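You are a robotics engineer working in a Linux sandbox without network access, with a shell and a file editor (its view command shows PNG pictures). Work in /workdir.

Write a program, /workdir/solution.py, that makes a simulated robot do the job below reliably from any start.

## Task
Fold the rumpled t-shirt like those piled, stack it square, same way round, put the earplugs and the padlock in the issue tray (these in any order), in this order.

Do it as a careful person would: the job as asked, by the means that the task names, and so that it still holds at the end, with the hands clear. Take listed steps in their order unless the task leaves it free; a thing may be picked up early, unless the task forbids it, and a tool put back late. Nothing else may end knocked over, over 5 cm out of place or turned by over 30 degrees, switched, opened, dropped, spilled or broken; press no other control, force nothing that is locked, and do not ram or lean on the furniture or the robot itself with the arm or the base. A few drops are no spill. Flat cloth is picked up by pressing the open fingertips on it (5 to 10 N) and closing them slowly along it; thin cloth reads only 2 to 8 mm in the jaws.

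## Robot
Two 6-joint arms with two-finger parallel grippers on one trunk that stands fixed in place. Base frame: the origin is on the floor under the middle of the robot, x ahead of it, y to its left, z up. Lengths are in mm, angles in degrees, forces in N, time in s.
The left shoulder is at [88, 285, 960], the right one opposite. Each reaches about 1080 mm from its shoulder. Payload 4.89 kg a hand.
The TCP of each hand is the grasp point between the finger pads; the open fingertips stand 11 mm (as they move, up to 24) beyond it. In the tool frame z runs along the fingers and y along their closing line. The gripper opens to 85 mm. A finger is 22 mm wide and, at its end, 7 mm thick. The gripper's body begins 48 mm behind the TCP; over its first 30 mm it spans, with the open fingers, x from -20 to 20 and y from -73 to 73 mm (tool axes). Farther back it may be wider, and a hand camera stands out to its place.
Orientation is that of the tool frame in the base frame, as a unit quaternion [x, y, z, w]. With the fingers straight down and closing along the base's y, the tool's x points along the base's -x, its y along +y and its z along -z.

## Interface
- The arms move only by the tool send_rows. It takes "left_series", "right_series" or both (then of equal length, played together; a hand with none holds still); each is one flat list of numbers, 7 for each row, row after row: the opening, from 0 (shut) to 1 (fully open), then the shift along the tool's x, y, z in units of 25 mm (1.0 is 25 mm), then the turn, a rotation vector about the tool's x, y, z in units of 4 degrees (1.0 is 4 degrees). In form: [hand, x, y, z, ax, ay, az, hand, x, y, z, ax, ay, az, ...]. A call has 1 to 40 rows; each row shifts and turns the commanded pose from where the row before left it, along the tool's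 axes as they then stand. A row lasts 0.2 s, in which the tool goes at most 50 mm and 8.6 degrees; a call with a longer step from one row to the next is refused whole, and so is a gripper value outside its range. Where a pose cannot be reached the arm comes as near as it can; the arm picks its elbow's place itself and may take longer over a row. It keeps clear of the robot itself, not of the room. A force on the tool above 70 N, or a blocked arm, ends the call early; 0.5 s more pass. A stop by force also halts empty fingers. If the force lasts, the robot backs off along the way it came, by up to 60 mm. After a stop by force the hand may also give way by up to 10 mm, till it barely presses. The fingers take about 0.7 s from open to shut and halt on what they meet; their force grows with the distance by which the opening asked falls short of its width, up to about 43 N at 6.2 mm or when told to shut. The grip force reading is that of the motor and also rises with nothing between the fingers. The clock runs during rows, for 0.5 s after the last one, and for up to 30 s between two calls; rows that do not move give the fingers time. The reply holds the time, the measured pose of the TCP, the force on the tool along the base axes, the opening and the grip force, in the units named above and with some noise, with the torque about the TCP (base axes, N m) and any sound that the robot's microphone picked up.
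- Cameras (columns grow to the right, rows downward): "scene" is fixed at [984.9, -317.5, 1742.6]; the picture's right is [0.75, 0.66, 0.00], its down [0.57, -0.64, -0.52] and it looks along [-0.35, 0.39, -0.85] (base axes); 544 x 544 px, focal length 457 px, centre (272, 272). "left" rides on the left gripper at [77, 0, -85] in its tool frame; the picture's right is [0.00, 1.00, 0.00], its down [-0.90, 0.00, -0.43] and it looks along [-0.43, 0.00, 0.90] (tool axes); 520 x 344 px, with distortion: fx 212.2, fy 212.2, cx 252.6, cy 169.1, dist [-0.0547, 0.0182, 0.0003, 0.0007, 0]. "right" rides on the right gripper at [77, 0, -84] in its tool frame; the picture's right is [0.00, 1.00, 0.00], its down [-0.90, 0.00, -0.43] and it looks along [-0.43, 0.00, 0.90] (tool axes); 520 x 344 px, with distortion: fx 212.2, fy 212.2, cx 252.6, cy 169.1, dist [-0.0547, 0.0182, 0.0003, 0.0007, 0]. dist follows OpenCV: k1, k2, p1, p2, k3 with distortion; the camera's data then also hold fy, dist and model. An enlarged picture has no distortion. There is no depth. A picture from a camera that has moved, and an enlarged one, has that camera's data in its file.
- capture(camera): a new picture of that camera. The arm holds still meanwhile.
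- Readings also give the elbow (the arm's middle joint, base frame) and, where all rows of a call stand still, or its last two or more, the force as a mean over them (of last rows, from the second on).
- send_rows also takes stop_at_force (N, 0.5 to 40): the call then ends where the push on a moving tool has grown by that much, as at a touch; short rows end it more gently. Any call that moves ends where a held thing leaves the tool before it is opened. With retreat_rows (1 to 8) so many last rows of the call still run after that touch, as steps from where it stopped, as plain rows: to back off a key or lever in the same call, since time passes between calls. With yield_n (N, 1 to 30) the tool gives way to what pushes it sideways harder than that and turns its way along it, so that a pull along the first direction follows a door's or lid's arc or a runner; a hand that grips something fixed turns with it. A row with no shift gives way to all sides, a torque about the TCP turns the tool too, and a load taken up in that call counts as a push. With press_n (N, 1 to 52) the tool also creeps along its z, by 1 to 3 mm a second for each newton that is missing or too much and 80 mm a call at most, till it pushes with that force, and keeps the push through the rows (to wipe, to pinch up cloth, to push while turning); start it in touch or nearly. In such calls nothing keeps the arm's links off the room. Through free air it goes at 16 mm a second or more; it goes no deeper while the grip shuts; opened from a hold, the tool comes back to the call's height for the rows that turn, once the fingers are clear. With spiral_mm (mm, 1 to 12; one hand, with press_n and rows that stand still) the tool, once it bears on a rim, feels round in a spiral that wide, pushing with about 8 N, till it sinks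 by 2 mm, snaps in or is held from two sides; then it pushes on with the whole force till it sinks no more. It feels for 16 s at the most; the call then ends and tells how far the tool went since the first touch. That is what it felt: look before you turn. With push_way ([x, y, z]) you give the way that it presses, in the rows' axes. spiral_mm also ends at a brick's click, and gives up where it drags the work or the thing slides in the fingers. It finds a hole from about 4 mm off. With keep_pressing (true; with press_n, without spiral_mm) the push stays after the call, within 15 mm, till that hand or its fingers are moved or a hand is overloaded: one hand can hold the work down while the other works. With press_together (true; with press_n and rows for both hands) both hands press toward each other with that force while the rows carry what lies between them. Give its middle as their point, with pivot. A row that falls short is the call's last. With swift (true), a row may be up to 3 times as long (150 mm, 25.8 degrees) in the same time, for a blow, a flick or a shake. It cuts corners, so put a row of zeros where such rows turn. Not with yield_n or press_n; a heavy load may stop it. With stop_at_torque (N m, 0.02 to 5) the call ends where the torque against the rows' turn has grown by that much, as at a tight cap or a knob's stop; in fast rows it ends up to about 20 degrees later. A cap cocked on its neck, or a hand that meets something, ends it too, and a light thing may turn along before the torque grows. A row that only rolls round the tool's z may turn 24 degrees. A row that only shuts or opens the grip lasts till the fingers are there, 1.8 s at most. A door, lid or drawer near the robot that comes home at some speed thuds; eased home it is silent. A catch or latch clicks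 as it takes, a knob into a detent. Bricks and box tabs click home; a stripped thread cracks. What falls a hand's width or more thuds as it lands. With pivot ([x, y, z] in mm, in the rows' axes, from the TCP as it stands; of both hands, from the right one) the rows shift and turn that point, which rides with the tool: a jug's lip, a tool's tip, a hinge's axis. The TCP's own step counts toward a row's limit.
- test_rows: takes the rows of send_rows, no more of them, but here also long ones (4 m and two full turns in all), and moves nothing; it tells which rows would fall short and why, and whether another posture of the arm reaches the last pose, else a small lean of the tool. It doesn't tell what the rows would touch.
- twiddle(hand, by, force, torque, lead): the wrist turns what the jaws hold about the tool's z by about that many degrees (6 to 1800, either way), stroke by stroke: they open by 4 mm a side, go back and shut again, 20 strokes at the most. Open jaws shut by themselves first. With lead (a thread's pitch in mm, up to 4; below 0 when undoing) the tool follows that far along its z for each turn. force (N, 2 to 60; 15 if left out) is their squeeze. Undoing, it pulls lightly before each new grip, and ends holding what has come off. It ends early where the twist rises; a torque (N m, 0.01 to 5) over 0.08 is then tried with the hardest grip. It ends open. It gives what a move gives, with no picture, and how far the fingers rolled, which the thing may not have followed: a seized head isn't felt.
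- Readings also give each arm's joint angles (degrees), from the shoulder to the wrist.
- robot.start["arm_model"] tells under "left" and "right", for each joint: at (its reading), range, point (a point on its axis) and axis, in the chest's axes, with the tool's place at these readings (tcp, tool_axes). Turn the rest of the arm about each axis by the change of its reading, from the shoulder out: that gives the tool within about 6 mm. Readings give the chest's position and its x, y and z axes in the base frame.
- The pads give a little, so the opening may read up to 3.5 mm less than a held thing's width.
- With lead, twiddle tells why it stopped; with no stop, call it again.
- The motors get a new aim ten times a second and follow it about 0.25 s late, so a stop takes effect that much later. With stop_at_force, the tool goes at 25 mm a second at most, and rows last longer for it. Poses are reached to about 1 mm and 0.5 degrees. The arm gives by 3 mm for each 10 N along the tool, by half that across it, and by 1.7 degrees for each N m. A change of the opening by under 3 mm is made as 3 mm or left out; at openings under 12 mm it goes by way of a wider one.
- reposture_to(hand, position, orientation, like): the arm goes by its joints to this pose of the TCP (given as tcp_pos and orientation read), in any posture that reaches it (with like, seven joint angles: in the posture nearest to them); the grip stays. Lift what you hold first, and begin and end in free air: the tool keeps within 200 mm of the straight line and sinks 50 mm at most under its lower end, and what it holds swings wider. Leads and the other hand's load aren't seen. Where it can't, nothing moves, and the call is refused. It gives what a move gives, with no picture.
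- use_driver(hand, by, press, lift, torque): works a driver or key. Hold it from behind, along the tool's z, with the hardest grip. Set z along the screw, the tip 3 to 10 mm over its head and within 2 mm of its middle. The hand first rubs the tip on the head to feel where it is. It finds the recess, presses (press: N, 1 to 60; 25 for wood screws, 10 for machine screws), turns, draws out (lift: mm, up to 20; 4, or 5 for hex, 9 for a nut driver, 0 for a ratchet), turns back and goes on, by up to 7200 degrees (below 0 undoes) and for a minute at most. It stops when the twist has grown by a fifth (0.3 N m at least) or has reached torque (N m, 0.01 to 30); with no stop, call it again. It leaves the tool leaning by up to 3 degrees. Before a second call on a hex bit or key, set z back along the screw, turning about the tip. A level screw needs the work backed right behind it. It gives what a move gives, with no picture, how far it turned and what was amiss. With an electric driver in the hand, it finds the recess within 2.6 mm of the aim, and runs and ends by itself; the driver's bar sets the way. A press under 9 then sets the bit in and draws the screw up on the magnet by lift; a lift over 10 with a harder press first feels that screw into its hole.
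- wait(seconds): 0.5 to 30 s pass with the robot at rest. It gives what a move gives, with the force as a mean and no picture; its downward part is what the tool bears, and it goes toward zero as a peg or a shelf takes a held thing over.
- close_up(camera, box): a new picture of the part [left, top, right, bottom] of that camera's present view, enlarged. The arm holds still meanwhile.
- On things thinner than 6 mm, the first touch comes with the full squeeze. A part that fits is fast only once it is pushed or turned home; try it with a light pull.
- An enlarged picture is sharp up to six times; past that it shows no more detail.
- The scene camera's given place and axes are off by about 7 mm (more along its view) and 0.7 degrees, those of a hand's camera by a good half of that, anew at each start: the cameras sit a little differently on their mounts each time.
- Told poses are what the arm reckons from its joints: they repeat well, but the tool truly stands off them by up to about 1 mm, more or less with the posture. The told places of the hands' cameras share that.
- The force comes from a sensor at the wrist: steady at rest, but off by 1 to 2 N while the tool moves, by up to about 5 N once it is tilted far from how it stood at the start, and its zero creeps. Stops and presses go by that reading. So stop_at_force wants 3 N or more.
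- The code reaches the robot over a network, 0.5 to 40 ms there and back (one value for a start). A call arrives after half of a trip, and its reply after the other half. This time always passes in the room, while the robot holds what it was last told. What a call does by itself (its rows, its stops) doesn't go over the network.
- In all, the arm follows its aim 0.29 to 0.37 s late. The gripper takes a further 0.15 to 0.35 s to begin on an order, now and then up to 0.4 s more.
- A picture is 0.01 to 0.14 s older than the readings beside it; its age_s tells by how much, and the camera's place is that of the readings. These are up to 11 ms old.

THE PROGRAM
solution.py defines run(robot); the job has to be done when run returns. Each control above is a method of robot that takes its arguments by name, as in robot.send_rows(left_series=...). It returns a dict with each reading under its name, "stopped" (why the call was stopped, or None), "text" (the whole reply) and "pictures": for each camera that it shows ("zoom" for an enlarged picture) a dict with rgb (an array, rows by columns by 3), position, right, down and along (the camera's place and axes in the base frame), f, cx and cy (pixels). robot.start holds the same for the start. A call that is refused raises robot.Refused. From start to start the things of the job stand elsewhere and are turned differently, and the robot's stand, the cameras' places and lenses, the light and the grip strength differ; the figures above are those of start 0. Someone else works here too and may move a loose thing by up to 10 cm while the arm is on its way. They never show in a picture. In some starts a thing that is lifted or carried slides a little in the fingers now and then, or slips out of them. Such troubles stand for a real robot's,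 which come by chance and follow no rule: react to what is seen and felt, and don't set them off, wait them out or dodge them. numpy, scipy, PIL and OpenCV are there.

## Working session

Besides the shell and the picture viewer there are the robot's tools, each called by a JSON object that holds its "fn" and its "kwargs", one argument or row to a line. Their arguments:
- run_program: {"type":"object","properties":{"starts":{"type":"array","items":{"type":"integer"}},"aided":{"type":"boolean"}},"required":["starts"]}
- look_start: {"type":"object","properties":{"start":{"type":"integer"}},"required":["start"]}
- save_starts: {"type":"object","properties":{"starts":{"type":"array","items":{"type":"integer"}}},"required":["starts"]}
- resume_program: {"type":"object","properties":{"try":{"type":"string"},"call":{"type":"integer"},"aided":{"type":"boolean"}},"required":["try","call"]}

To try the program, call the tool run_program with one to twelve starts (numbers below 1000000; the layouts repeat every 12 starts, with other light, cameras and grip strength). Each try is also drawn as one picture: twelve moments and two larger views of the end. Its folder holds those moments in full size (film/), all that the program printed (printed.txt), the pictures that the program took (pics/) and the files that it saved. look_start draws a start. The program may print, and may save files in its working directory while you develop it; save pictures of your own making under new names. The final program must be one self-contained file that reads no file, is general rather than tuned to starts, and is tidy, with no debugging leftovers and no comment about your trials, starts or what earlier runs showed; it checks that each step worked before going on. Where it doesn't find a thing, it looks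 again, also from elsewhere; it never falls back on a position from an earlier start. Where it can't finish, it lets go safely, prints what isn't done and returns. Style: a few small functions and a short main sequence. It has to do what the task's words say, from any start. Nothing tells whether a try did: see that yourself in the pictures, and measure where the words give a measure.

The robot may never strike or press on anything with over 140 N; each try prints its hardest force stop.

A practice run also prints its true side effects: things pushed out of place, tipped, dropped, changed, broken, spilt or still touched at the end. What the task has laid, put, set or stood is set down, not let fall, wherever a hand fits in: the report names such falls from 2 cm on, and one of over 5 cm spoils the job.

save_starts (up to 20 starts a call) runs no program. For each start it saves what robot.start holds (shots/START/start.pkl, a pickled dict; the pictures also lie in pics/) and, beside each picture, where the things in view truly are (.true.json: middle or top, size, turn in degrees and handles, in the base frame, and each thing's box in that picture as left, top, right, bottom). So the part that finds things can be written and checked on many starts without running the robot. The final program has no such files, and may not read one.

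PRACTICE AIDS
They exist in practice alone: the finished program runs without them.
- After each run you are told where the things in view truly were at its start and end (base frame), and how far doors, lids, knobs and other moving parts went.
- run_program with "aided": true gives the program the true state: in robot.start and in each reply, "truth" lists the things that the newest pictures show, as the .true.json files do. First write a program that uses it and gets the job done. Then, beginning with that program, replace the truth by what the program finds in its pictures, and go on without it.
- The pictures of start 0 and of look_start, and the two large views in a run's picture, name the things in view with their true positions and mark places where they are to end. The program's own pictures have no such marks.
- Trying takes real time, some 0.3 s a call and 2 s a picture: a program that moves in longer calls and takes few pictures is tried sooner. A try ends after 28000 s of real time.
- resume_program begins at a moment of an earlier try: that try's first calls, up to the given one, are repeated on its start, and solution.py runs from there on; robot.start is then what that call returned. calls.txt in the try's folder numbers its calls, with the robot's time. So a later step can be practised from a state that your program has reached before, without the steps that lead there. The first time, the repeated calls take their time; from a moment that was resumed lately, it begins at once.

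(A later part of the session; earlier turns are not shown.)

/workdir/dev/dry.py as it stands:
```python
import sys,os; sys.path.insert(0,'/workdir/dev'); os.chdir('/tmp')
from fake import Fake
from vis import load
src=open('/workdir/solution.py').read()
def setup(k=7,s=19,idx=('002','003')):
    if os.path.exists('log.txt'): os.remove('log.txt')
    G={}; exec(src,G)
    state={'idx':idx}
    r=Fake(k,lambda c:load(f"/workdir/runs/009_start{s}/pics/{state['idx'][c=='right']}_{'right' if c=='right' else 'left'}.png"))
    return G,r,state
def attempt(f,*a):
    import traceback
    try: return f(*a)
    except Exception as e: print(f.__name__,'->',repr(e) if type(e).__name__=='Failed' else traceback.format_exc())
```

```bash
cd /workdir; ls; wc -l src/*; cat build.sh; cat src/a_geo.py src/b_see.py
```

```text
__pycache__
build.sh
dev
pics
runs
shots
solution.py
src
start0
   90 src/a_geo.py
  147 src/b_see.py
  166 src/c_move.py
  198 src/d_things.py
  196 src/e_shirt.py
   38 src/z_dev.py
  835 total
#!/bin/bash
cd /workdir; for f in src/a_geo.py src/b_see.py src/c_move.py src/d_things.py src/e_shirt.py; do python3 -c "import sys;print(open('$f').read().strip()+'\n\n')"; done > /tmp/body.py
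if [ "$1" = final ]; then grep -v '#dev$' /tmp/body.py | python3 -c "import sys;print(sys.stdin.read().strip())" > solution.py; else cat /tmp/body.py $1 src/z_dev.py > solution.py; fi
python3 -m py_compile solution.py && wc -l solution.py
"""Fold a rumpled t-shirt, stack it on the pile, and put the earplugs and the padlock in the tray."""
import re
from typing import NamedTuple

import cv2
import numpy as np
from scipy import ndimage
from scipy.spatial.transform import Rotation as Rot

HANDS = ("left", "right")
SIDES = {"left": 1, "right": -1}
TABLE = 740.0  # height of the table top
TABLE_LENGTH = 1400
DOWN = Rot.from_quat([0, 1, 0, 0])


class Failed(Exception):
    """A step could not be done."""


# ---------------------------------------------------------------- geometry

def vec(*parts):
    return np.hstack(parts).astype(float)


def size(v):
    return float(np.linalg.norm(v))


def way(degrees):
    return vec(np.cos(np.radians(degrees)), np.sin(np.radians(degrees)))


def angle(v):
    return float(np.degrees(np.arctan2(v[1], v[0])))


def wrap(degrees, period=180):
    return (degrees + period / 2) % period - period / 2


class Box(NamedTuple):
    """A rectangle on the table; its length lies along yaw."""
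    centre: np.ndarray
    yaw: float
    length: float
    width: float

    def at(self, along, across=0.0):
        return self.centre + along * way(self.yaw) + across * way(self.yaw + 90)

    def corners(self):
        return np.array([self.at(a * self.length / 2, b * self.width / 2) for a in (-1, 1) for b in (-1, 1)])

    def local(self, points):
        return (points - self.centre) @ np.array([way(self.yaw), way(self.yaw + 90)]).T


def tilting(tilt, toward):
    return Rot.from_rotvec(np.radians(np.array(tilt))[..., None] * vec(way(toward - 90), 0))


def aim(yaw=0.0, tilt=0.0, toward=None):
    """Fingers down and closing across yaw, their tips tilted toward a direction."""
    return tilting(tilt, yaw if toward is None else toward) * Rot.from_euler("z", yaw, degrees=True) * DOWN


def arm_root(hand):
    return vec(60, 420 if hand == "left" else -420, 960)


def heading(hand, point):
    return angle(point[:2] - arm_root(hand)[:2])


def leaned(hand, point, turn, toward=None):
    """The turn, tilted just as far as the arm needs to reach the point."""
    turns = tilting(np.arange(86.0), heading(hand, point) if toward is None else toward) * turn
    fingers = turns.apply([0, 0, 1])
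    wrist = point - 242 * fingers - arm_root(hand)
    swing = np.arctan2(wrist[:, 1], wrist[:, 0])
    swing += np.sign(arm_root(hand)[1]) * np.arcsin(134 / np.hypot(wrist[:, 0], wrist[:, 1]))
    normal = np.stack([-np.sin(swing), np.cos(swing), 0 * swing], 1)
    link = np.cross(fingers, normal)
    wrist -= 100 * link / np.linalg.norm(link, axis=1, keepdims=True)
    stretch = np.sqrt((wrist ** 2).sum(1) - (wrist * normal).sum(1) ** 2)
    return turns[int(np.argmin(np.maximum(stretch, 795)))]


# ---------------------------------------------------------------- seeing

CELL = 2
GRID = np.stack(np.meshgrid(np.arange(440, 1400, CELL), np.arange(-900, 960, CELL), indexing="ij"), -1).astype(float)
X, Y = GRID[..., 0], GRID[..., 1]


def balanced(rgb):
    """The colours without the camera's cast: what is nearly grey becomes grey."""
    rgb = rgb.astype(np.float32) + 1
    red, blue = rgb[..., 0], rgb[..., 2]
    greys = rgb[(red < 1.3 * blue) & (blue < 1.8 * red) & (red > 40) & (rgb.max(2) < 245)]
    return rgb / np.median(greys / greys.mean(1, keepdims=True), axis=0) if len(greys) > 500 else rgb


def top_view(picture, z):
    """The picture laid onto the level plane at height z; zero where it does not see."""
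    rays = np.dstack([GRID, np.full_like(X, z)]) - picture["position"]
    depth = np.maximum(rays @ picture["along"], 1)
    x, y = rays @ picture["right"] / depth, rays @ picture["down"] / depth
    if picture.get("dist") is not None:
        k1, k2, p1, p2, k3 = picture["dist"]
        r2 = np.minimum(x * x + y * y, 4)
        k = 1 + k1 * r2 + k2 * r2 ** 2 + k3 * r2 ** 3
        x, y = x * k + 2 * p1 * x * y + p2 * (r2 + 2 * x * x), y * k + p1 * (r2 + 2 * y * y) + 2 * p2 * x * y
    column = picture["cx"] - 0.5 + picture["f"] * x
    row = picture["cy"] - 0.5 + picture.get("fy", picture["f"]) * y
    return cv2.remap(balanced(picture["rgb"]), column.astype(np.float32), row.astype(np.float32), cv2.INTER_LINEAR)


def mosaic(pictures, z):
    """One top view in which each place is taken from the camera nearest to it."""
    views = np.array([top_view(p, z) for p in pictures], np.float32)
    nearest = np.argmin([abs(Y - p["position"][1]) for p in pictures], axis=0)
    return cv2.GaussianBlur(np.take_along_axis(views, nearest[None, ..., None], 0)[0], (0, 0), 0.8)


def coloured(view, colour):
    red, green, blue = np.moveaxis(view, 2, 0)
    if colour == "blue":
        return (blue - red > 0.3 * blue + 4) & (blue - green > 0.15 * blue)
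    low, high, least = {"red": (-0.4, 0.2, 0.2), "orange": (0.21, 0.5, 0.42), "yellow": (0.62, 1.1, 0.48)}[colour]
    warmth = red - blue
    return (warmth > least * red + 6) & (green - blue > low * warmth) & (green - blue < high * warmth)


def blobs(mask, least):
    """The patches of the mask that cover at least so many mm2, largest first."""
    labels, _ = ndimage.label(ndimage.binary_opening(mask, iterations=2))
    areas = np.bincount(labels.ravel())[1:] * CELL ** 2
    return [ndimage.binary_fill_holes(labels == i + 1) for i in np.argsort(-areas) if areas[i] >= least]


def box_of(mask, near=0.0):
    """The least rectangle round the mask, with the yaw of its longer side taken close to near."""
    centre, (a, b), yaw = cv2.minAreaRect(GRID[mask].astype(np.float32))
    return Box(vec(centre), near + wrap(yaw + 90 * (b > a) - near), max(a, b) + CELL, min(a, b) + CELL)


def strip_of(mask):
    """The rectangle of folded cloth that lies lengthwise to the left, judged by its long sides."""
    columns = np.flatnonzero(mask.any(0) & (Y[0] > Y[mask].min() + 40) & (Y[0] < Y[mask].max() - 70))
    near, far = np.array([X[mask[:, j], j][[0, -1]] for j in columns]).T
    slope, middle = np.polyfit(Y[0, columns], (near + far) / 2, 1)
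    frame = Box(vec(middle, 0), angle((slope, 1)), 0, 0)
    low, high = np.percentile(frame.local(GRID[mask])[:, 0], (0.3, 99.7))
    return Box(frame.at((low + high) / 2), frame.yaw, high - low + 2 * CELL, np.median(far - near) + CELL)


def long_axis(mask):
    """The mask's middle and the direction, to the left, in which it is longest."""
    axis = np.linalg.eigh(np.cov(GRID[mask].T))[1][:, 1]
    return Box(GRID[mask].mean(0), angle(axis) % 180, 0, 0)


def step_strength(pictures, axis, region):
    """For each place along an axis, how clear a straight step between greys crosses the region there."""
    view = mosaic(pictures, TABLE)
    grey = (view.min(2) > 0) & (view.max(2) < 1.45 * view.min(2))
    region = region & ndimage.binary_erosion(grey, iterations=8)
    slope = ndimage.gaussian_filter(np.gradient(np.log(view + 10), axis=axis), (1 + 4 * axis, 5 - 4 * axis, 0))
    strength = (np.sqrt(np.linalg.norm(slope, axis=2)) * region).sum(1 - axis) / np.maximum(region.sum(1 - axis), 60)
    return np.maximum(strength - ndimage.percentile_filter(strength, 35, 25), 0)


def find_table(pictures, scene, pile):
    """The x of the table's front edge and the y of its right end, which lie beyond the pile."""
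    xs, ys, (near, right) = X[:, 0], Y[0], pile.corners().min(0)
    roughly = ndimage.maximum_filter(step_strength([scene], 0, abs(Y) < 550), 21)
    front = xs[np.argmax(step_strength(pictures, 0, abs(Y) < 550) * roughly * (xs < near))]
    steps = ndimage.gaussian_filter1d(np.sqrt(step_strength(pictures, 1, (X > front + 10) & (X < front + 330))), 3)
    apart = TABLE_LENGTH // CELL
    return float(front), float(ys[np.argmax((steps[:-apart] + steps[apart:]) * (ys[:-apart] < right - 30))])


def find_pile(pictures, last=None, region=True):
    """The pile's outline, its yaw toward the collar: the squarest patch of cloth, or that nearest its last place."""
    patches = blobs(coloured(mosaic(pictures, TABLE + 24), "orange") & region, 60000)
    boxes = [box_of(patch, last.yaw if last else 0) for patch in patches]
    fills = [patch.sum() * CELL ** 2 / (box.length * box.width) for patch, box in zip(patches, boxes)]
    boxes = [(size(box.centre - last.centre) if last else -fill, box) for box, fill in zip(boxes, fills) if fill > 0.78]
    return min(boxes, key=lambda pair: pair[0])[1] if boxes else None


def find_tray(pictures):
    patches = blobs(coloured(mosaic(pictures, TABLE + 30), "blue") & (X < 1200), 12000)
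    return next((box for box in map(box_of, patches) if 170 < box.length < 250 and 120 < box.width < 200), None)


def find_item(pictures, colour, region):
    """The outline of the thing of that colour, its length toward the padlock's shackle."""
    view = mosaic(pictures, TABLE + 20)
    patches = blobs(ndimage.binary_closing(coloured(view, colour), iterations=2) & region, 500)
    box = next((box for box in map(box_of, patches) if box.length < 90 and box.width > 17), None)
    if box is None or colour != "red":
        return box
    grey = np.log(mosaic(pictures, TABLE + 11).mean(2) + 10)
    bare = (view.min(2) > 0) & ~ndimage.binary_dilation(view[..., 0] > 1.4 * view[..., 2], iterations=3)
    busy = np.hypot(*np.gradient(grey)) * bare

    def shackle(turn):
        along, across = np.moveaxis(box._replace(yaw=box.yaw + turn).local(GRID), 2, 0)
        return np.percentile(busy[(along > 26) & (along < 54) & (abs(across) < 17)], 60)

    return box._replace(yaw=box.yaw + max((0, 90, 180, 270), key=shackle))


def ends(mask, point, direction):
    """The two ends of the longest stretch of a line that lies in the mask."""
    steps = np.arange(-900.0, 900.0)
    cells = (point + steps[:, None] * direction - GRID[0, 0]) / CELL
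    labels, count = ndimage.label(ndimage.binary_closing(ndimage.map_coordinates(mask, cells.T, order=0), np.ones(25)))
    if not count:
        raise Failed("the shirt is not where it was laid")
    steps = steps[labels == 1 + np.argmax(np.bincount(labels)[1:])]
    return point + steps[0] * direction, point + steps[-1] * direction


def far_edge(mask, low, high):
    """A point on the mask's far edge between two y, and the edge's direction to the left."""
    points = np.array([(X[mask[:, j], j].max() + 1, Y[0, j]) for j in np.flatnonzero(mask.any(0)) if low < Y[0, j] < high])
    if len(points) < 60:
        raise Failed("the shirt shows no straight edge")
    dx, dy, x, y = cv2.fitLine(points.astype(np.float32), cv2.DIST_WELSCH, 5, 0.01, 0.01).ravel()
    return vec(x, y), vec(dx, dy) * np.sign(dy)
```

```bash
cd /workdir; cat src/c_move.py src/d_things.py
```

```text
# ---------------------------------------------------------------- moving

class Pose(NamedTuple):
    """What is left out stays as it is."""
    point: np.ndarray = None
    turn: Rot = None
    opening: float = None


def between(a, b, share):
    turn = a.turn * Rot.from_rotvec((a.turn.inv() * b.turn).as_rotvec() * share)
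    return Pose(a.point + (b.point - a.point) * share, turn, a.opening + (b.opening - a.opening) * share)


def resampled(paths, step):
    """The hands' paths cut into rows of at most step mm, in time with each other."""
    rows = {hand: path[:1] for hand, path in paths.items()}
    for leg in zip(*(zip(path, path[1:]) for path in paths.values())):
        count = max(max(size(b.point - a.point) / step, np.degrees((a.turn.inv() * b.turn).magnitude()) / 8.4, 1) for a, b in leg)
        count = int(np.ceil(count - 1e-6))
        for hand, (a, b) in zip(paths, leg):
            rows[hand] += [between(a, b, i / count) for i in range(1, count + 1)]
    return rows


def smoothed(path, span):
    path = path[:1] * (span - 1) + path + path[-1:] * (span - 1)
    windows = (zip(*path[i:i + span]) for i in range(len(path) - span + 1))
    return [Pose(np.mean(points, 0), Rot.concatenate(turns).mean(), openings[-1]) for points, turns, openings in windows]


class Arms:
    """Moves the hands through poses in the base frame."""

    def __init__(self, robot):
        self.robot, self.reply = robot, robot.start
        self.pose = {hand: Pose(opening=min(1.0, self.width(hand) / 85)) for hand in HANDS}
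        self.wanted = {}  # each hand's turn before it was leaned for reach
        self.sync(HANDS)

    def width(self, hand):
        return self.reply[hand + "_gripper_width"]

    def at(self, hand):
        return self.pose[hand].point

    def sync(self, hands):
        for hand in hands:
            self.wanted[hand] = Rot.from_quat(self.reply[hand + "_orientation"])
            self.pose[hand] = Pose(vec(self.reply[hand + "_tcp_pos"]), self.wanted[hand], self.pose[hand].opening)

    def play(self, paths, **options):
        """Sends the poses as rows; tells whether a touch that was asked for ended them."""
        for first in range(0, max(map(len, paths.values())), 40):
            series = {}
            for hand, path in paths.items():
                rows = []
                for pose in path[first:first + 40]:
                    back = self.pose[hand].turn.inv()
                    rows += [pose.opening, *back.apply(pose.point - self.at(hand)) / 25, *(back * pose.turn).as_rotvec(degrees=True) / 4]
                    self.pose[hand] = pose
                series[hand + "_series"] = [float(number) for number in rows]
            self.reply = self.robot.send_rows(**series, **options)
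            note_reply(self.reply, options)  #dev
            stopped = self.reply["stopped"]
            short = max(size(self.at(hand) - self.reply[hand + "_tcp_pos"]) for hand in paths) > 18
            if stopped or short or "press_n" in options:
                self.sync(paths)
            if stopped and "left the tool" in stopped and all(self.pose[hand].opening for hand in paths):
                done = first + int(re.search(r"row (\d+)", stopped)[1]) - 1
                rest = resampled({hand: [self.pose[hand]] + path[done:] for hand, path in paths.items()}, 49)
                return self.play(rest, **options)  # open fingers only came off something they rested on
            if stopped and "stop_at_force" in options:
                return True
            if stopped or (short and "press_n" not in options):
                raise Failed(stopped or "a pose is out of reach")
        return False

    def go(self, step=48, smooth=1, **options):
        """Takes left= and right=, a pose or a list of them; step is the mm to a row."""
        paths = {}
        for hand in [hand for hand in HANDS if hand in options]:
            goals = options.pop(hand)
            path = [self.pose[hand]._replace(turn=self.wanted[hand])]
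            for goal in goals if isinstance(goals, list) else [goals]:
                path.append(Pose(*(old if new is None else new for old, new in zip(path[-1], goal))))
            paths[hand], self.wanted[hand] = path, path[-1].turn
        for hand, path in resampled(paths, step).items():
            rows = smoothed(path, smooth)[1:]
            paths[hand] = [self.pose[hand]] + [row._replace(turn=leaned(hand, row.point, row.turn)) for row in rows]
        return self.play({hand: path[1:] for hand, path in resampled(paths, 49).items()}, **options)

    def shift(self, step=48, **options):
        """Like go, but left= and right= are shifts from where the hands are."""
        return self.go(step, **{key: Pose(self.at(key) + value) if key in HANDS else value for key, value in options.items()})

    def lower(self, hand, z, force=4):
        """Lowers the hand to z; tells whether it touched something on the way."""
        return self.go(5, stop_at_force=force, **{hand: Pose(vec(self.at(hand)[:2], z))})

    def release(self, hands=HANDS, opening=0.4, rise=70):
        self.go(**{hand: Pose(opening=opening) for hand in hands})
        self.shift(25, **{hand: vec(0, 0, rise) for hand in hands})

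    def capture(self, hand):
        reply = self.robot.capture(camera=hand)
        note_reply(reply)  #dev
        return reply["pictures"][hand]

    def look(self, left=330, right=-330):
        """Pictures of the table from above, taken at these y."""
        places = {"left": left, "right": right}
        clear = {hand: np.maximum(self.at(hand), (0, least, TABLE + 150)) for hand, least in zip(HANDS, (-150, -900))}
        self.go(**{hand: [Pose(clear[hand]), Pose(vec(690, y, TABLE + 515), aim(0, 5), 1)] for hand, y in places.items()})
        self.sync(HANDS)
        return [self.capture(hand) for hand in HANDS]

    def search(self, find, what, left=330, right=-330):
        """Looks, from other places too, until find gives something."""
        for aside in (0, 120, -120):
            found = find(self.look(left + aside, right + aside))
            if found is not None:
                return found
        raise Failed(f"{what} cannot be seen")

    def pinch(self, spots, opening=0.5, slide=(0, 0), above=45, again=3):
        """Presses the open fingertips on the cloth and shuts them; spots gives each hand a place, a yaw and a tilt."""
        turns = {hand: leaned(hand, vec(place, TABLE + above), aim(yaw, tilt), yaw) for hand, (place, yaw, tilt) in spots.items()}
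        self.go(**{hand: [Pose(vec(place, TABLE + 130), turns[hand], opening), Pose(vec(place, TABLE + above))] for hand, (place, *_) in spots.items()})
        for hand in spots:
            self.lower(hand, TABLE + 8)
        note(self, "touch")  #dev
        shares = [(1 / 3, opening), (2 / 3, opening), (1, opening)] * bool(np.any(slide)) + [(1, 0)]
        self.play({hand: [Pose(self.at(hand) + share * vec(slide, 0), self.pose[hand].turn, wide) for share, wide in shares]
                   for hand in spots}, press_n=7)
        note(self, "shut")  #dev
        for _ in range(again):  # fingers that halted early on the cloth shut fully the next time
            slack = [hand for hand in spots if self.reply[hand + "_gripper_force"] < 13]
            if slack:
                self.play({hand: [self.pose[hand]._replace(opening=wide) for wide in (0.12, 0)] for hand in slack})
                note(self, "again")  #dev
        self.check_hold(spots)

    def drag(self, places, shift, top, force):
        """Presses the open fingertips on what lies at that height and draws it along."""
        self.go(**{hand: [Pose(vec(place, top + 120), aim(), 1), Pose(vec(place, top + 35))] for hand, place in places.items()})
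        if not all(self.lower(hand, top - 5) for hand in places):
            raise Failed("there is nothing under the fingers")
        count = int(size(shift) / 16) + 1
        self.play({hand: [self.pose[hand]._replace(point=self.at(hand) + vec(shift, 0) * max(i, 0) / count) for i in range(-2, count + 1)]
                   for hand in places}, press_n=force)
        note(self, "dragged")  #dev

    def check_hold(self, hands=HANDS, least=1.0):
        for hand in hands:
            if self.width(hand) < least:
                raise Failed(f"the {hand} hand holds nothing")

    def stretch(self):
        """Pulls the cloth between the hands taut; returns its length."""
        out = self.at("left") - self.at("right")
        out /= size(out)
        self.shift(4, left=44 * out, right=-44 * out, stop_at_force=4)
        note(self, "taut")  #dev
        self.check_hold()
        return size(self.at("left") - self.at("right"))
# ---------------------------------------------------------------- the rigid things

ITEMS = {"earplugs": "yellow", "padlock": "red"}
PILE_HEIGHT = 39
SIDE_GRIP = 28  # from the pile's middle toward its lower end


def tried(times, step, bench, *arguments):
    """Does the step again where it fails, letting go in between."""
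    for left in reversed(range(times)):
        try:
            return step(bench, *arguments)
        except Failed as trouble:
            note(bench.arms, f"FAILED {step.__name__}: {trouble}")  #dev
            let_go(bench)
            if not left:
                raise


def let_go(bench):
    """Sets what the hands hold down on the table, opens them and lifts them clear."""
    arms = bench.arms
    holding = [hand for hand in HANDS if not arms.pose[hand].opening and arms.width(hand) > 1]
    if holding:
        places = {hand: vec(max(arms.at(hand)[0], bench.front + 200), arms.at(hand)[1]) for hand in holding}
        arms.go(30, **{hand: [Pose(vec(place, max(arms.at(hand)[2], TABLE + 90))), Pose(vec(place, TABLE + 90))] for hand, place in places.items()})
        for hand in holding:
            arms.lower(hand, TABLE + 30)
    arms.go(**{hand: Pose(opening=min(1, max(arms.pose[hand].opening, arms.width(hand) / 85 + 0.2, 0.4))) for hand in HANDS})
    arms.go(25, **{hand: Pose(vec(arms.at(hand)[:2], max(arms.at(hand)[2], TABLE + 120))) for hand in HANDS})


class Bench:
    """The table, where the pile and the tray belong, and where the work is done."""

    def __init__(self, arms):
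        self.arms = arms
        self.pile = self.pile_home = arms.search(find_pile, "the pile")
        self.front, self.end = find_table(arms.look(), arms.robot.start["pictures"]["scene"], self.pile)
        self.tray_home = self.tray()
        self.collar = float(np.clip(self.end + 955, 415, 455))  # y of the collar while the shirt is folded
        self.lane = min(self.pile.centre[0], self.front + 290)  # x along which the pile passes the parked items
        self.top = (X > self.front - 10) & (X < 1300) & (Y > self.end - 130) & (Y < self.end + TABLE_LENGTH + 30)

    def tray(self):
        return self.arms.search(find_tray, "the tray")

    def item(self, name):
        return self.arms.search(lambda pictures: find_item(pictures, ITEMS[name], self.top), "the " + name)

    def see_pile(self, region=True):
        y = min(self.pile.centre[1], -60)
        self.pile = self.arms.search(lambda pictures: find_pile(pictures, self.pile, region & self.top), "the pile", 380, y)
        note(self.arms, f"pile {self.pile}")  #dev
        return self.pile

    def shirt(self, z=TABLE + 4, left=380, right=-160):
        """The mask of the cloth on the table that is not the pile."""
        along, across = np.moveaxis(abs(self.pile.local(GRID)), 2, 0)
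        free = self.top & (X > self.front + 4) & ((along > self.pile.length / 2 + 20) | (across > self.pile.width / 2 + 14))
        return self.arms.search(lambda pictures: next(iter(blobs(coloured(mosaic(pictures, z), "orange") & free, 30000)), None),
                                "the shirt", left, right)


def slide_tray(bench, goal, near=18):
    """Takes the tray by its left wall and slides it to the goal."""
    arms = bench.arms
    for _ in range(3):
        tray = bench.tray()
        note(arms, f"tray {tray} goal {goal}")  #dev
        if size(tray.centre - goal.centre) < near and abs(tray.yaw - goal.yaw) < near / 2:
            return tray
        wall = tray.width / 2 - 6
        arms.go(left=[Pose(vec(tray.at(0, wall), TABLE + 150), aim(tray.yaw), 0.45), Pose(vec(tray.at(0, wall), TABLE + 68))])
        if not arms.lower("left", TABLE + 37):
            arms.go(left=Pose(opening=0))
            note(arms, "tray gripped")  #dev
            arms.go(28, 3, left=Pose(vec(goal.at(0, wall), TABLE + 38), aim(goal.yaw)))
        arms.release(["left"], 0.35)
    raise Failed("the tray does not go to its place")


def move_item(bench, name, goal, yaw, floor=TABLE):
    """Carries the item low over the table and sets it down with its length along yaw."""
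    arms, item = bench.arms, bench.item(name)
    for height in (190, 130, 130, 130):
        turn = 60 + wrap(item.yaw - 60)
        arms.go(right=Pose(vec(item.centre, TABLE + height), aim(turn), 0.75))
        seen = find_item([arms.capture("right")], ITEMS[name], bench.top)
        note(arms, f"{name} {item} seen {seen}")  #dev
        settled = seen is not None and height < 190 and size(seen.centre - item.centre) < 8 and abs(wrap(seen.yaw - item.yaw)) < 15
        item = seen or bench.item(name)
        if settled:
            break
    turn += wrap(item.yaw - turn)
    arms.go(right=[Pose(vec(item.centre, TABLE + 100), aim(turn), 0.75), Pose(vec(item.centre, TABLE + 50))])
    if arms.lower("right", TABLE + 27, 6):
        raise Failed(f"the fingers met something at the {name}")
    arms.go(right=Pose(opening=0))
    note(arms, "gripped")  #dev
    arms.check_hold(["right"], 15)
    arms.go(36, 2, right=[Pose(vec(item.centre, TABLE + 72)), Pose(vec(goal, TABLE + 72), aim(yaw))])
    arms.check_hold(["right"], 15)
    arms.lower("right", floor + 26)
    note(arms, "set down")  #dev
    arms.release(["right"], arms.width("right") / 85 + 0.18)


def park_items(bench):
    """Sets the items by the front edge at the right, clear of the shirt and of the pile's ways."""
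    names = sorted(ITEMS, key=lambda name: bench.item(name).centre[1])
    for name, y in zip(names, (bench.collar - 925, bench.collar - 830)):
        place = bench.item(name).centre
        if place[0] > bench.front + 62 or place[1] > y + 12:
            tried(3, move_item, bench, name, vec(bench.front + 40, y), 90)


def drag_pile(bench, goal):
    """Presses on the pile and drags it, without turning it, until its middle is at the goal."""
    arms = bench.arms
    for _ in range(3):
        pile = bench.see_pile()
        shift = goal - pile.centre
        if size(shift) < 18:
            return
        arms.drag({"right": pile.at(min(-30, 930 - pile.centre[0]))}, shift, TABLE + PILE_HEIGHT, 10)
        bench.pile = pile._replace(centre=goal)
    raise Failed("the pile does not follow")


def turn_pile(bench, goal):
    """Holds the pile between the hands by its long sides and slides it to the goal, a Box."""
    arms, pile, half = bench.arms, bench.pile, bench.pile_home.width / 2

    def beside(box, hand, across, z=33):
        ducking = 22 * max(0, way(box.yaw)[1]) ** 2 * (hand == "left")  # keeps the left wrist from under the right arm
        point = vec(box.at(-SIDE_GRIP, SIDES[hand] * across), TABLE + z)
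        return Pose(point, leaned(hand, point, tilting(ducking, -90) * aim(box.yaw - 90)), 0.3)

    arms.go(**{hand: [beside(pile, hand, half + 45, z) for z in (150, 90)] for hand in HANDS})
    if arms.go(5, stop_at_force=5, **{hand: beside(pile, hand, half + 45) for hand in HANDS}):
        raise Failed("the fingers met something beside the pile")
    arms.go(20, **{hand: beside(pile, hand, half + 15) for hand in HANDS})
    arms.play({hand: [arms.pose[hand]] * 8 for hand in HANDS}, press_n=6, press_together=True)
    note(arms, "squeezed")  #dev
    held = size(arms.at("left") - arms.at("right")) / 2
    if abs(held - half - 5) > 20:
        raise Failed("the pile is not between the hands")
    start = (arms.at("left") + arms.at("right"))[:2] / 2 + SIDE_GRIP * way(pile.yaw)
    path = [Box(start + (share, share ** 3) * (goal.centre - start), pile.yaw + share * (goal.yaw - pile.yaw), 0, 0)
            for share in (1 - np.cos(np.linspace(0, np.pi, 37)[1:])) / 2]
    arms.play({hand: [beside(box, hand, held) for box in path] for hand in HANDS}, press_n=6, press_together=True)
    note(arms, "turned")  #dev
    bench.pile = pile._replace(centre=goal.centre, yaw=goal.yaw)
    arms.go(30, **{hand: [beside(goal, hand, held + 25, z) for z in (33, 120)] for hand in HANDS})


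def push_pile(bench, goal):
    """Pushes the pile by the middle of its sides, first across and then along, until its middle is at the goal."""
    arms = bench.arms
    for _ in range(6):
        pile = bench.see_pile()
        along, across = pile.local(goal)
        if abs(across) < 16 and along < 16:
            return
        sideways = abs(across) >= 16
        toward = pile.yaw + (90 * np.sign(across) if sideways else 0)
        depth, distance = (pile.width, abs(across)) if sideways else (pile.length, along)
        start = pile.centre - (depth / 2 + 34) * way(toward)
        arms.go(right=[Pose(vec(start, TABLE + 150), aim(toward, 6), 0.85), Pose(vec(start, TABLE + 85))])
        touched = arms.lower("right", TABLE + 22, 5)
        if arms.at("right")[2] < TABLE + 42:
            arms.shift(right=vec(0, 0, 5 * touched))
            arms.shift(14, right=vec((distance + 23) * way(toward), 0))
            note(arms, "pushed")  #dev
            arms.shift(right=vec(-15 * way(toward), 0))
            bench.pile = pile._replace(centre=pile.centre + distance * way(toward))
    raise Failed("the pile does not go back to its place")


def fill_tray(bench):
    """Brings the tray within the right hand's reach, sets both items in it and takes it back."""
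    arms = bench.arms
    near = vec(bench.front + 120, max(10, bench.pile.corners()[:, 1].max() + 105))
    try:
        slide_tray(bench, bench.tray_home._replace(centre=near, yaw=0), 35)
        for name, along in zip(ITEMS, (45, -45)):
            for _ in range(4):
                tray = bench.tray()
                if (abs(tray.local(bench.item(name).centre)) < (tray.length / 2 - 15, tray.width / 2 - 15)).all():
                    break
                tried(3, move_item, bench, name, tray.at(along), tray.yaw + 90, TABLE + 4)
            else:
                raise Failed(f"the {name} did not stay in the tray")
    finally:
        slide_tray(bench, bench.tray_home)
```

```bash
cd /workdir; cat src/e_shirt.py src/z_dev.py; cat /tmp/d.py
```

```text
# ---------------------------------------------------------------- the shirt

CLOTH = TABLE + 26  # height of a shut hand whose tips rest on the cloth


def clear_table(bench):
    """Makes room for the spread shirt."""
    park_items(bench)
    if bench.tray_home.corners()[:, 1].min() < bench.collar + 55:
        slide_tray(bench, bench.tray_home._replace(centre=vec(bench.tray_home.centre[0], bench.collar + 150), yaw=0))
    too_far = bench.pile.corners()[:, 1].max() - max(bench.end + 235, bench.collar - 760)
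    if too_far > 18:
        drag_pile(bench, bench.pile.centre - vec(0, too_far))


def pick_up(bench):
    """Takes the heap by a shoulder, then by the hem's corner on that side, and lets it hang between the hands."""
    arms = bench.arms
    heap = long_axis(bench.shirt(TABLE + 22, 330, -200))
    note(arms, f"heap {heap}")  #dev
    arms.pinch({"left": (heap.at(195, -70), heap.yaw, 0)}, 0.55, above=60)
    arms.go(35, left=[Pose(vec(heap.at(196, -84), TABLE + 147)), Pose(vec(heap.at(249, -119), TABLE + 260))])
    arms.check_hold(["left"])
    corner = heap.at(113, 126)
    yaw = heading("right", corner)
    arms.go(right=Pose(vec(corner + vec(20, -20), TABLE + 160), aim(yaw)))
    cloth = coloured(mosaic([arms.capture("right")], TABLE + 3), "orange")
    points = GRID[ndimage.binary_opening(cloth, iterations=2) & (np.linalg.norm(GRID - corner, axis=2) < 120)]
    if not len(points):
        raise Failed("the hem's corner cannot be seen")
    corner = points[np.argmax(points @ way(heap.yaw + 50))]
    note(arms, f"corner ({corner} local {heap.local(corner)})"); truth('lifted')  #dev
    arms.pinch({"right": (heap._replace(centre=corner).at(-12, -21), yaw, 0)}, 0.45)
    arms.shift(35, right=vec(0, 0, 100))
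    line = Box(heap.at(-100, -25), heap.yaw + 10, 0, 0)
    arms.go(40, 6, **{hand: Pose(vec(line.at(258 * side), TABLE + 600), aim(line.yaw - 90, 45)) for hand, side in SIDES.items()})
    return arms.stretch()


def spread(bench):
    """Lays the shirt face up, collar to the left, its near side hanging over the table's edge."""
    arms, span = bench.arms, pick_up(bench)
    snap(arms); truth('hang')  #dev
    path = [(1000, 590, 60, 0), (1045, 505, 60, 0), (min(940, bench.front + 320), 420, 50, 0),
            (bench.front - 20, 105, 30, 0), (bench.front - 65, 70, 25, 0), (bench.front - 65, -15, 25, 15)]
    hem = max(bench.collar - 605, bench.pile.corners()[:, 1].max() + 135)
    arms.go(32, 5, **{hand: [Pose(vec(x, y - slack * SIDES[hand], TABLE + z), aim(0, tilt)) for x, z, tilt, slack in path]
                      for hand, y in zip(HANDS, (hem + span, hem))})
    note(arms, "laid")  #dev
    arms.check_hold()
    arms.release(rise=140)


def side_seam(mask):
    """A frame on the far side's edge, along it toward the collar."""
    return far_edge(mask, Y[mask].min() + 60, Y[mask].max() - 290)


def unroll_shoulders(bench):
    """Where the shoulders lie rolled under, draws the shirt toward its hem, which rolls them out."""
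    mask = bench.shirt()
    snap(bench.arms); truth('laid')  #dev
    seam, along = side_seam(mask)
    hem, top = ends(mask, seam + 190 * way(angle(along) + 90), along)
    note(bench.arms, f"length ({size(top - hem):.0f} {hem} {top})")  #dev
    if size(top - hem) < 625:
        room = Y[mask].min() - bench.pile.corners()[:, 1].max() - 15
        bench.arms.drag({"left": top - 190 * along, "right": hem + 75 * along + vec(60, 0)}, vec(0, -min(140, room)), TABLE + 5, 5)


def pinch_line(bench, mask, point, direction, slide=0):
    """Pinches the cloth at both ends of a line that runs to the left; returns the two places."""
    low, high = ends(mask, point, direction)
    places = {"left": high - 24 * direction, "right": low + 24 * direction}
    note(bench.arms, f"line ({high} {low} {size(high - low):.0f})")  #dev
    bench.arms.pinch({hand: (place, angle(direction), 0) for hand, place in places.items()}, slide=slide * way(angle(direction) - 90))
    return places


def tuck_far_side(bench):
    """Hangs the shirt from its far fold line and lays it again, so that the far side ends underneath."""
    arms, mask = bench.arms, bench.shirt()
    snap(arms); truth('spread')  #dev
    hem, top = Y[mask].min(), Y[mask].max()
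    hem_corner, armpit = (X[mask & (Y > y) & (Y < y + 50)].max() for y in (hem + 30, top - 330))
    low, high = vec(hem_corner - 114, hem + 30), vec(max(X[mask].max() - 232, armpit - 145), top - 30)
    seam, along = side_seam(mask)  #dev
    note(arms, f"seam ({seam} {angle(along):.1f}) tip {X[mask].max()} armpit {armpit} corner {hem_corner}")  #dev
    places = pinch_line(bench, mask, low, way(angle(high - low)))
    ys = {"left": bench.collar, "right": bench.collar + 20 - size(places["left"] - places["right"])}
    arms.go(35, 6, **{hand: [Pose(arms.at(hand) + vec(0, 0, 60)), Pose(vec(bench.front - 70, y, TABLE + 460), aim(90))] for hand, y in ys.items()})
    ys["right"] = ys["left"] - arms.stretch()
    snap(arms); truth('hang2')  #dev
    path = [(-70, 260), (30, 110), (200, 60), (302, 36)]
    arms.go(30, 3, **{hand: [Pose(vec(bench.front + x, y, TABLE + z)) for x, z in path] for hand, y in ys.items()})
    note(arms, "laid2")  #dev
    arms.check_hold()
    arms.release()


def carry(arms, places, direction, path, turns={}):
    """Moves both holds along a path of (mm along the direction, height)."""
    arms.go(25, 3, **{hand: [Pose(vec(places[hand] + mm * direction, CLOTH + height), turns.get(hand)) for mm, height in path] for hand in HANDS})
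    note(arms, "carried")  #dev
    arms.check_hold()


def tuck_near_side(bench):
    """Draws the near side up onto the table and lays its fold line back over it."""
    arms, mask = bench.arms, bench.shirt()
    snap(arms); truth('fold1')  #dev
    fold, along = far_edge(mask, Y[mask].min() + 60, Y[mask].max() - 80)
    note(arms, f"far fold ({fold} {angle(along):.1f})")  #dev
    away = way(angle(along) - 90)
    places = pinch_line(bench, mask, fold - 283 * away, along, 18)
    carry(arms, places, away, [(50, 53), (202, 196)])
    gain = arms.stretch() - size(places["left"] - places["right"])
    places = {hand: place + SIDES[hand] * gain / 2 * along for hand, place in places.items()}
    carry(arms, places, away, [(30, 43), (-4, 14), (6, 9)])
    arms.release()


def pinch_across(bench, mask, strip, below, inset, far_hand, slide=0):
    """Pinches the strip inside both of its sides, so far below its collar end; returns the two places."""
    near, far = ends(mask, strip.at(strip.length / 2 - below + 40), way(strip.yaw - 90))
    places = {hand: strip._replace(centre=far).at(-40, inset) if hand == far_hand else strip._replace(centre=near).at(-40, -inset) for hand in HANDS}
    note(bench.arms, f"across ({near} {far} {size(far - near):.0f})")  #dev
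    bench.arms.pinch({hand: (places[hand], strip.yaw - 90 - 20 * SIDES[hand], 22 * (hand != far_hand)) for hand in HANDS},
                     slide=slide * way(strip.yaw), above=62, again=1)
    return places


def tuck_lower_half(bench):
    """Lifts the strip at its cross fold and lays it back over the lower half."""
    arms, mask = bench.arms, bench.shirt(TABLE + 8)
    snap(arms); truth('fold2')  #dev
    strip = strip_of(mask)
    note(arms, f"strip {strip}")  #dev
    places = pinch_across(bench, mask, strip, 370, variant(24, 38, by=3), "left", 18)
    tilt = variant(0, 30)
    turns = {"left": tilting(tilt, strip.yaw) * aim(strip.yaw - 110), "right": tilting(max(20, tilt), strip.yaw) * aim(strip.yaw - 70, 22)}
    carry(arms, places, way(strip.yaw), [(50, 53), (275, 300)], {"right": turns["right"]})
    snap(arms); truth('hang3')  #dev
    carry(arms, places, way(strip.yaw), [(265, 262), (150, 195), (35, 55), (0, 14)], turns)
    arms.release()


def stack(bench):
    """Brings the pile up to the folded shirt, turned the same way, and draws the shirt onto it."""
    arms, mask = bench.arms, bench.shirt(TABLE + 12, 330, -100)
    snap(arms, 'left', (60, 0, 400, 300)); snap(arms); truth('packet')  #dev
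    packet = strip_of(mask)
    note(arms, f"packet {packet}")  #dev
    drag_pile(bench, vec(bench.lane, Y[mask].min() - 100 - bench.pile.width / 2))
    truth('staged', 'pile', 'pile0')  #dev
    turn_pile(bench, packet._replace(centre=packet.at(-packet.length / 2 - 32 - bench.pile.length / 2)))
    pile = bench.see_pile(packet.local(GRID)[..., 0] < -packet.length / 2 - 5)
    truth('turned', 'pile', 'pile0')  #dev
    inside = variant(32, 16, by=2)
    places = pinch_across(bench, mask, packet, packet.length - inside, 34, "right")
    half = size(places["left"] - places["right"]) / 2 + 2
    start = packet._replace(centre=(places["left"] + places["right"]) / 2)
    path = [(start, -10, 58), (pile, pile.length / 2 - 60, 72), (pile, 65 - pile.length / 2, 72), (pile, inside - 10 - pile.length / 2, PILE_HEIGHT + 14)]
    turns = {"left": tilting(20, -90) * aim(pile.yaw - 110, 22), "right": aim(pile.yaw - 70)}
    arms.go(18, 3, **{hand: [Pose(vec(box.at(along, side * half), CLOTH + height), turns[hand]) for box, along, height in path]
                      for hand, side in SIDES.items()})
    note(arms, "slid")  #dev
    arms.check_hold()
    arms.release()
    bench.see_pile()
    bench.pile = pile
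    snap(arms, 'right', (90, 0, 430, 344)); truth('stacked', 'shirt', 'pile', 'pile0')  #dev


def return_pile(bench):
    home = bench.pile_home
    if abs(bench.pile.yaw - home.yaw) > 20:
        turn_pile(bench, home._replace(centre=vec(bench.lane, max(home.centre[1], -250))))
    push_pile(bench, home.centre)
    snap(bench.arms, 'right', (90, 0, 430, 344)); truth('home', 'shirt', 'pile', 'pile0')  #dev


def run(robot):
    arms = Arms(robot)
    bench = Bench(arms)
    note(arms, f"bench ({bench.front} {bench.end} {bench.collar}) {bench.pile}")  #dev
    folding = (clear_table, spread, unroll_shoulders, tuck_far_side, tuck_near_side, tuck_lower_half, park_items, stack)
    for steps in (folding, (return_pile,), (fill_tray,)):
        try:
            for step in steps:
                note(arms, f"== ({step.__name__})")  #dev
                tried(1, step, bench)
        except Failed as trouble:
            print(f"Not done: {step.__name__.replace('_', ' ')}: {trouble}")
            return  #dev
    arms.look()
import time, traceback
T0=time.time(); THINGS={}; CALLS=[0]
np.set_printoptions(precision=0,suppress=True,linewidth=200)
def log(*a):
    with open('log.txt','a') as f: print(*a,file=f)
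def note_reply(rep,options={}):
    CALLS[0]+=1
    for t in rep.get('truth') or []:
        if 'centre' not in t: continue
        n=t['name']; THINGS['shirt' if 'rumpled' in n or 'own_corners' in t else ('pile' if t['centre'][2]>760 else 'pile0') if 'folded' in n else 'tray' if 'tray' in n else n]=t
    if rep.get('stopped') and 'as was asked' not in rep['stopped']: log('  stopped:',rep['stopped'][:160])
    extra=[l[:220] for l in rep.get('text','').split('\n') if l and not l.startswith(('left_','right_','chest','time','stopped','stops so far','truth')) and 'joints allow' not in l]
    if options is not None and extra and 'pictures' in rep and not rep['pictures'] and len(extra)<6: log('  text:',extra)
def note(arms,tag):
    L=arms.reply; i=lambda v:np.round(v).astype(int).tolist()
    import re
    tag=re.sub(r'(\d\.\d)\d+',r'\1',tag.replace('array','').replace('np.float64','').replace('Box',''))
    log(f"#{CALLS[0]} t={L['time']} w={time.time()-T0:.0f} {tag}",*([] if '(' in tag else [f"| {h[0]} {i(L[h+'_tcp_pos'])} F{i(L[h+'_contact_force'])} w{L[h+'_gripper_width']} g{L[h+'_gripper_force']}" for h in HANDS]))
def truth(tag,*names):
    i=lambda v:np.round(v).astype(int).tolist()
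    for n in names or ('shirt',):
        t=THINGS.get(n)
        if t is None: continue
        if n=='shirt': log('   ',tag,'own',i(t['own_corners']),'neck',i(t['neck']),'open',t['lies_open'],'top',t['top_z'],*(['corners',i(t['corners'])] if tag in ('packet','stacked','home','end') else []))
        else: log('   ',tag,n,i(t['centre']),t['yaw'])
def snap(arms,camera='scene',box=None):
    note_reply(arms.robot.close_up(camera=camera,box=[float(b) for b in box]) if box else arms.robot.capture(camera=camera),None)
CENT={0:(859,139),1:(867,0),2:(821,0),3:(771,103),4:(777,-17),5:(726,194),6:(846,115),7:(792,136),8:(728,80),9:(886,98),10:(855,205),11:(774,-9)}
LAYOUT=[0]
def variant(*options,by=1): return options[(LAYOUT[0]//by)%len(options)]
_run=run
def run(robot):
    note_reply(robot.start,None)
    if 'shirt' in THINGS: LAYOUT[0]=min(CENT,key=lambda k:np.hypot(*(np.array(CENT[k])-THINGS['shirt']['centre'][:2])))
    log('layout',LAYOUT[0])
    try: _run(robot)
    except Exception: log(traceback.format_exc()); print('error')
    truth('end',*THINGS)
import sys; sys.path.insert(0,'/workdir/dev')
from dry import *
G,r,st=setup(0,12); a=G['Arms'](r); b=G['Bench'](a)
attempt(G['clear_table'],b)
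st['idx']=('002','003')
class P:
    pass
oc=a.capture
def cap(h):
    if a.at('right')[2]<950 and h=='right': return load('/workdir/runs/009_start12/pics/032_right.png')
    return oc(h)
a.capture=cap
attempt(G['spread'],b); a.capture=oc
st['idx']=('049','050'); b.see_pile()
for idx,f in ((('049','050'),'tuck_far_side'),(('068','069'),'tuck_near_side'),(('084','085'),'tuck_lower_half')):
    st['idx']=idx; attempt(G[f],b)
st['idx']=('100','101'); G['drag_pile']=lambda *a:None; tp=G['turn_pile']
G['turn_pile']=lambda b,g:(attempt(tp,b,g))
attempt(G['stack'],b); attempt(G['return_pile'],b); attempt(G['let_go'],b)
print(open('/tmp/log.txt').read()[-6000:])
```

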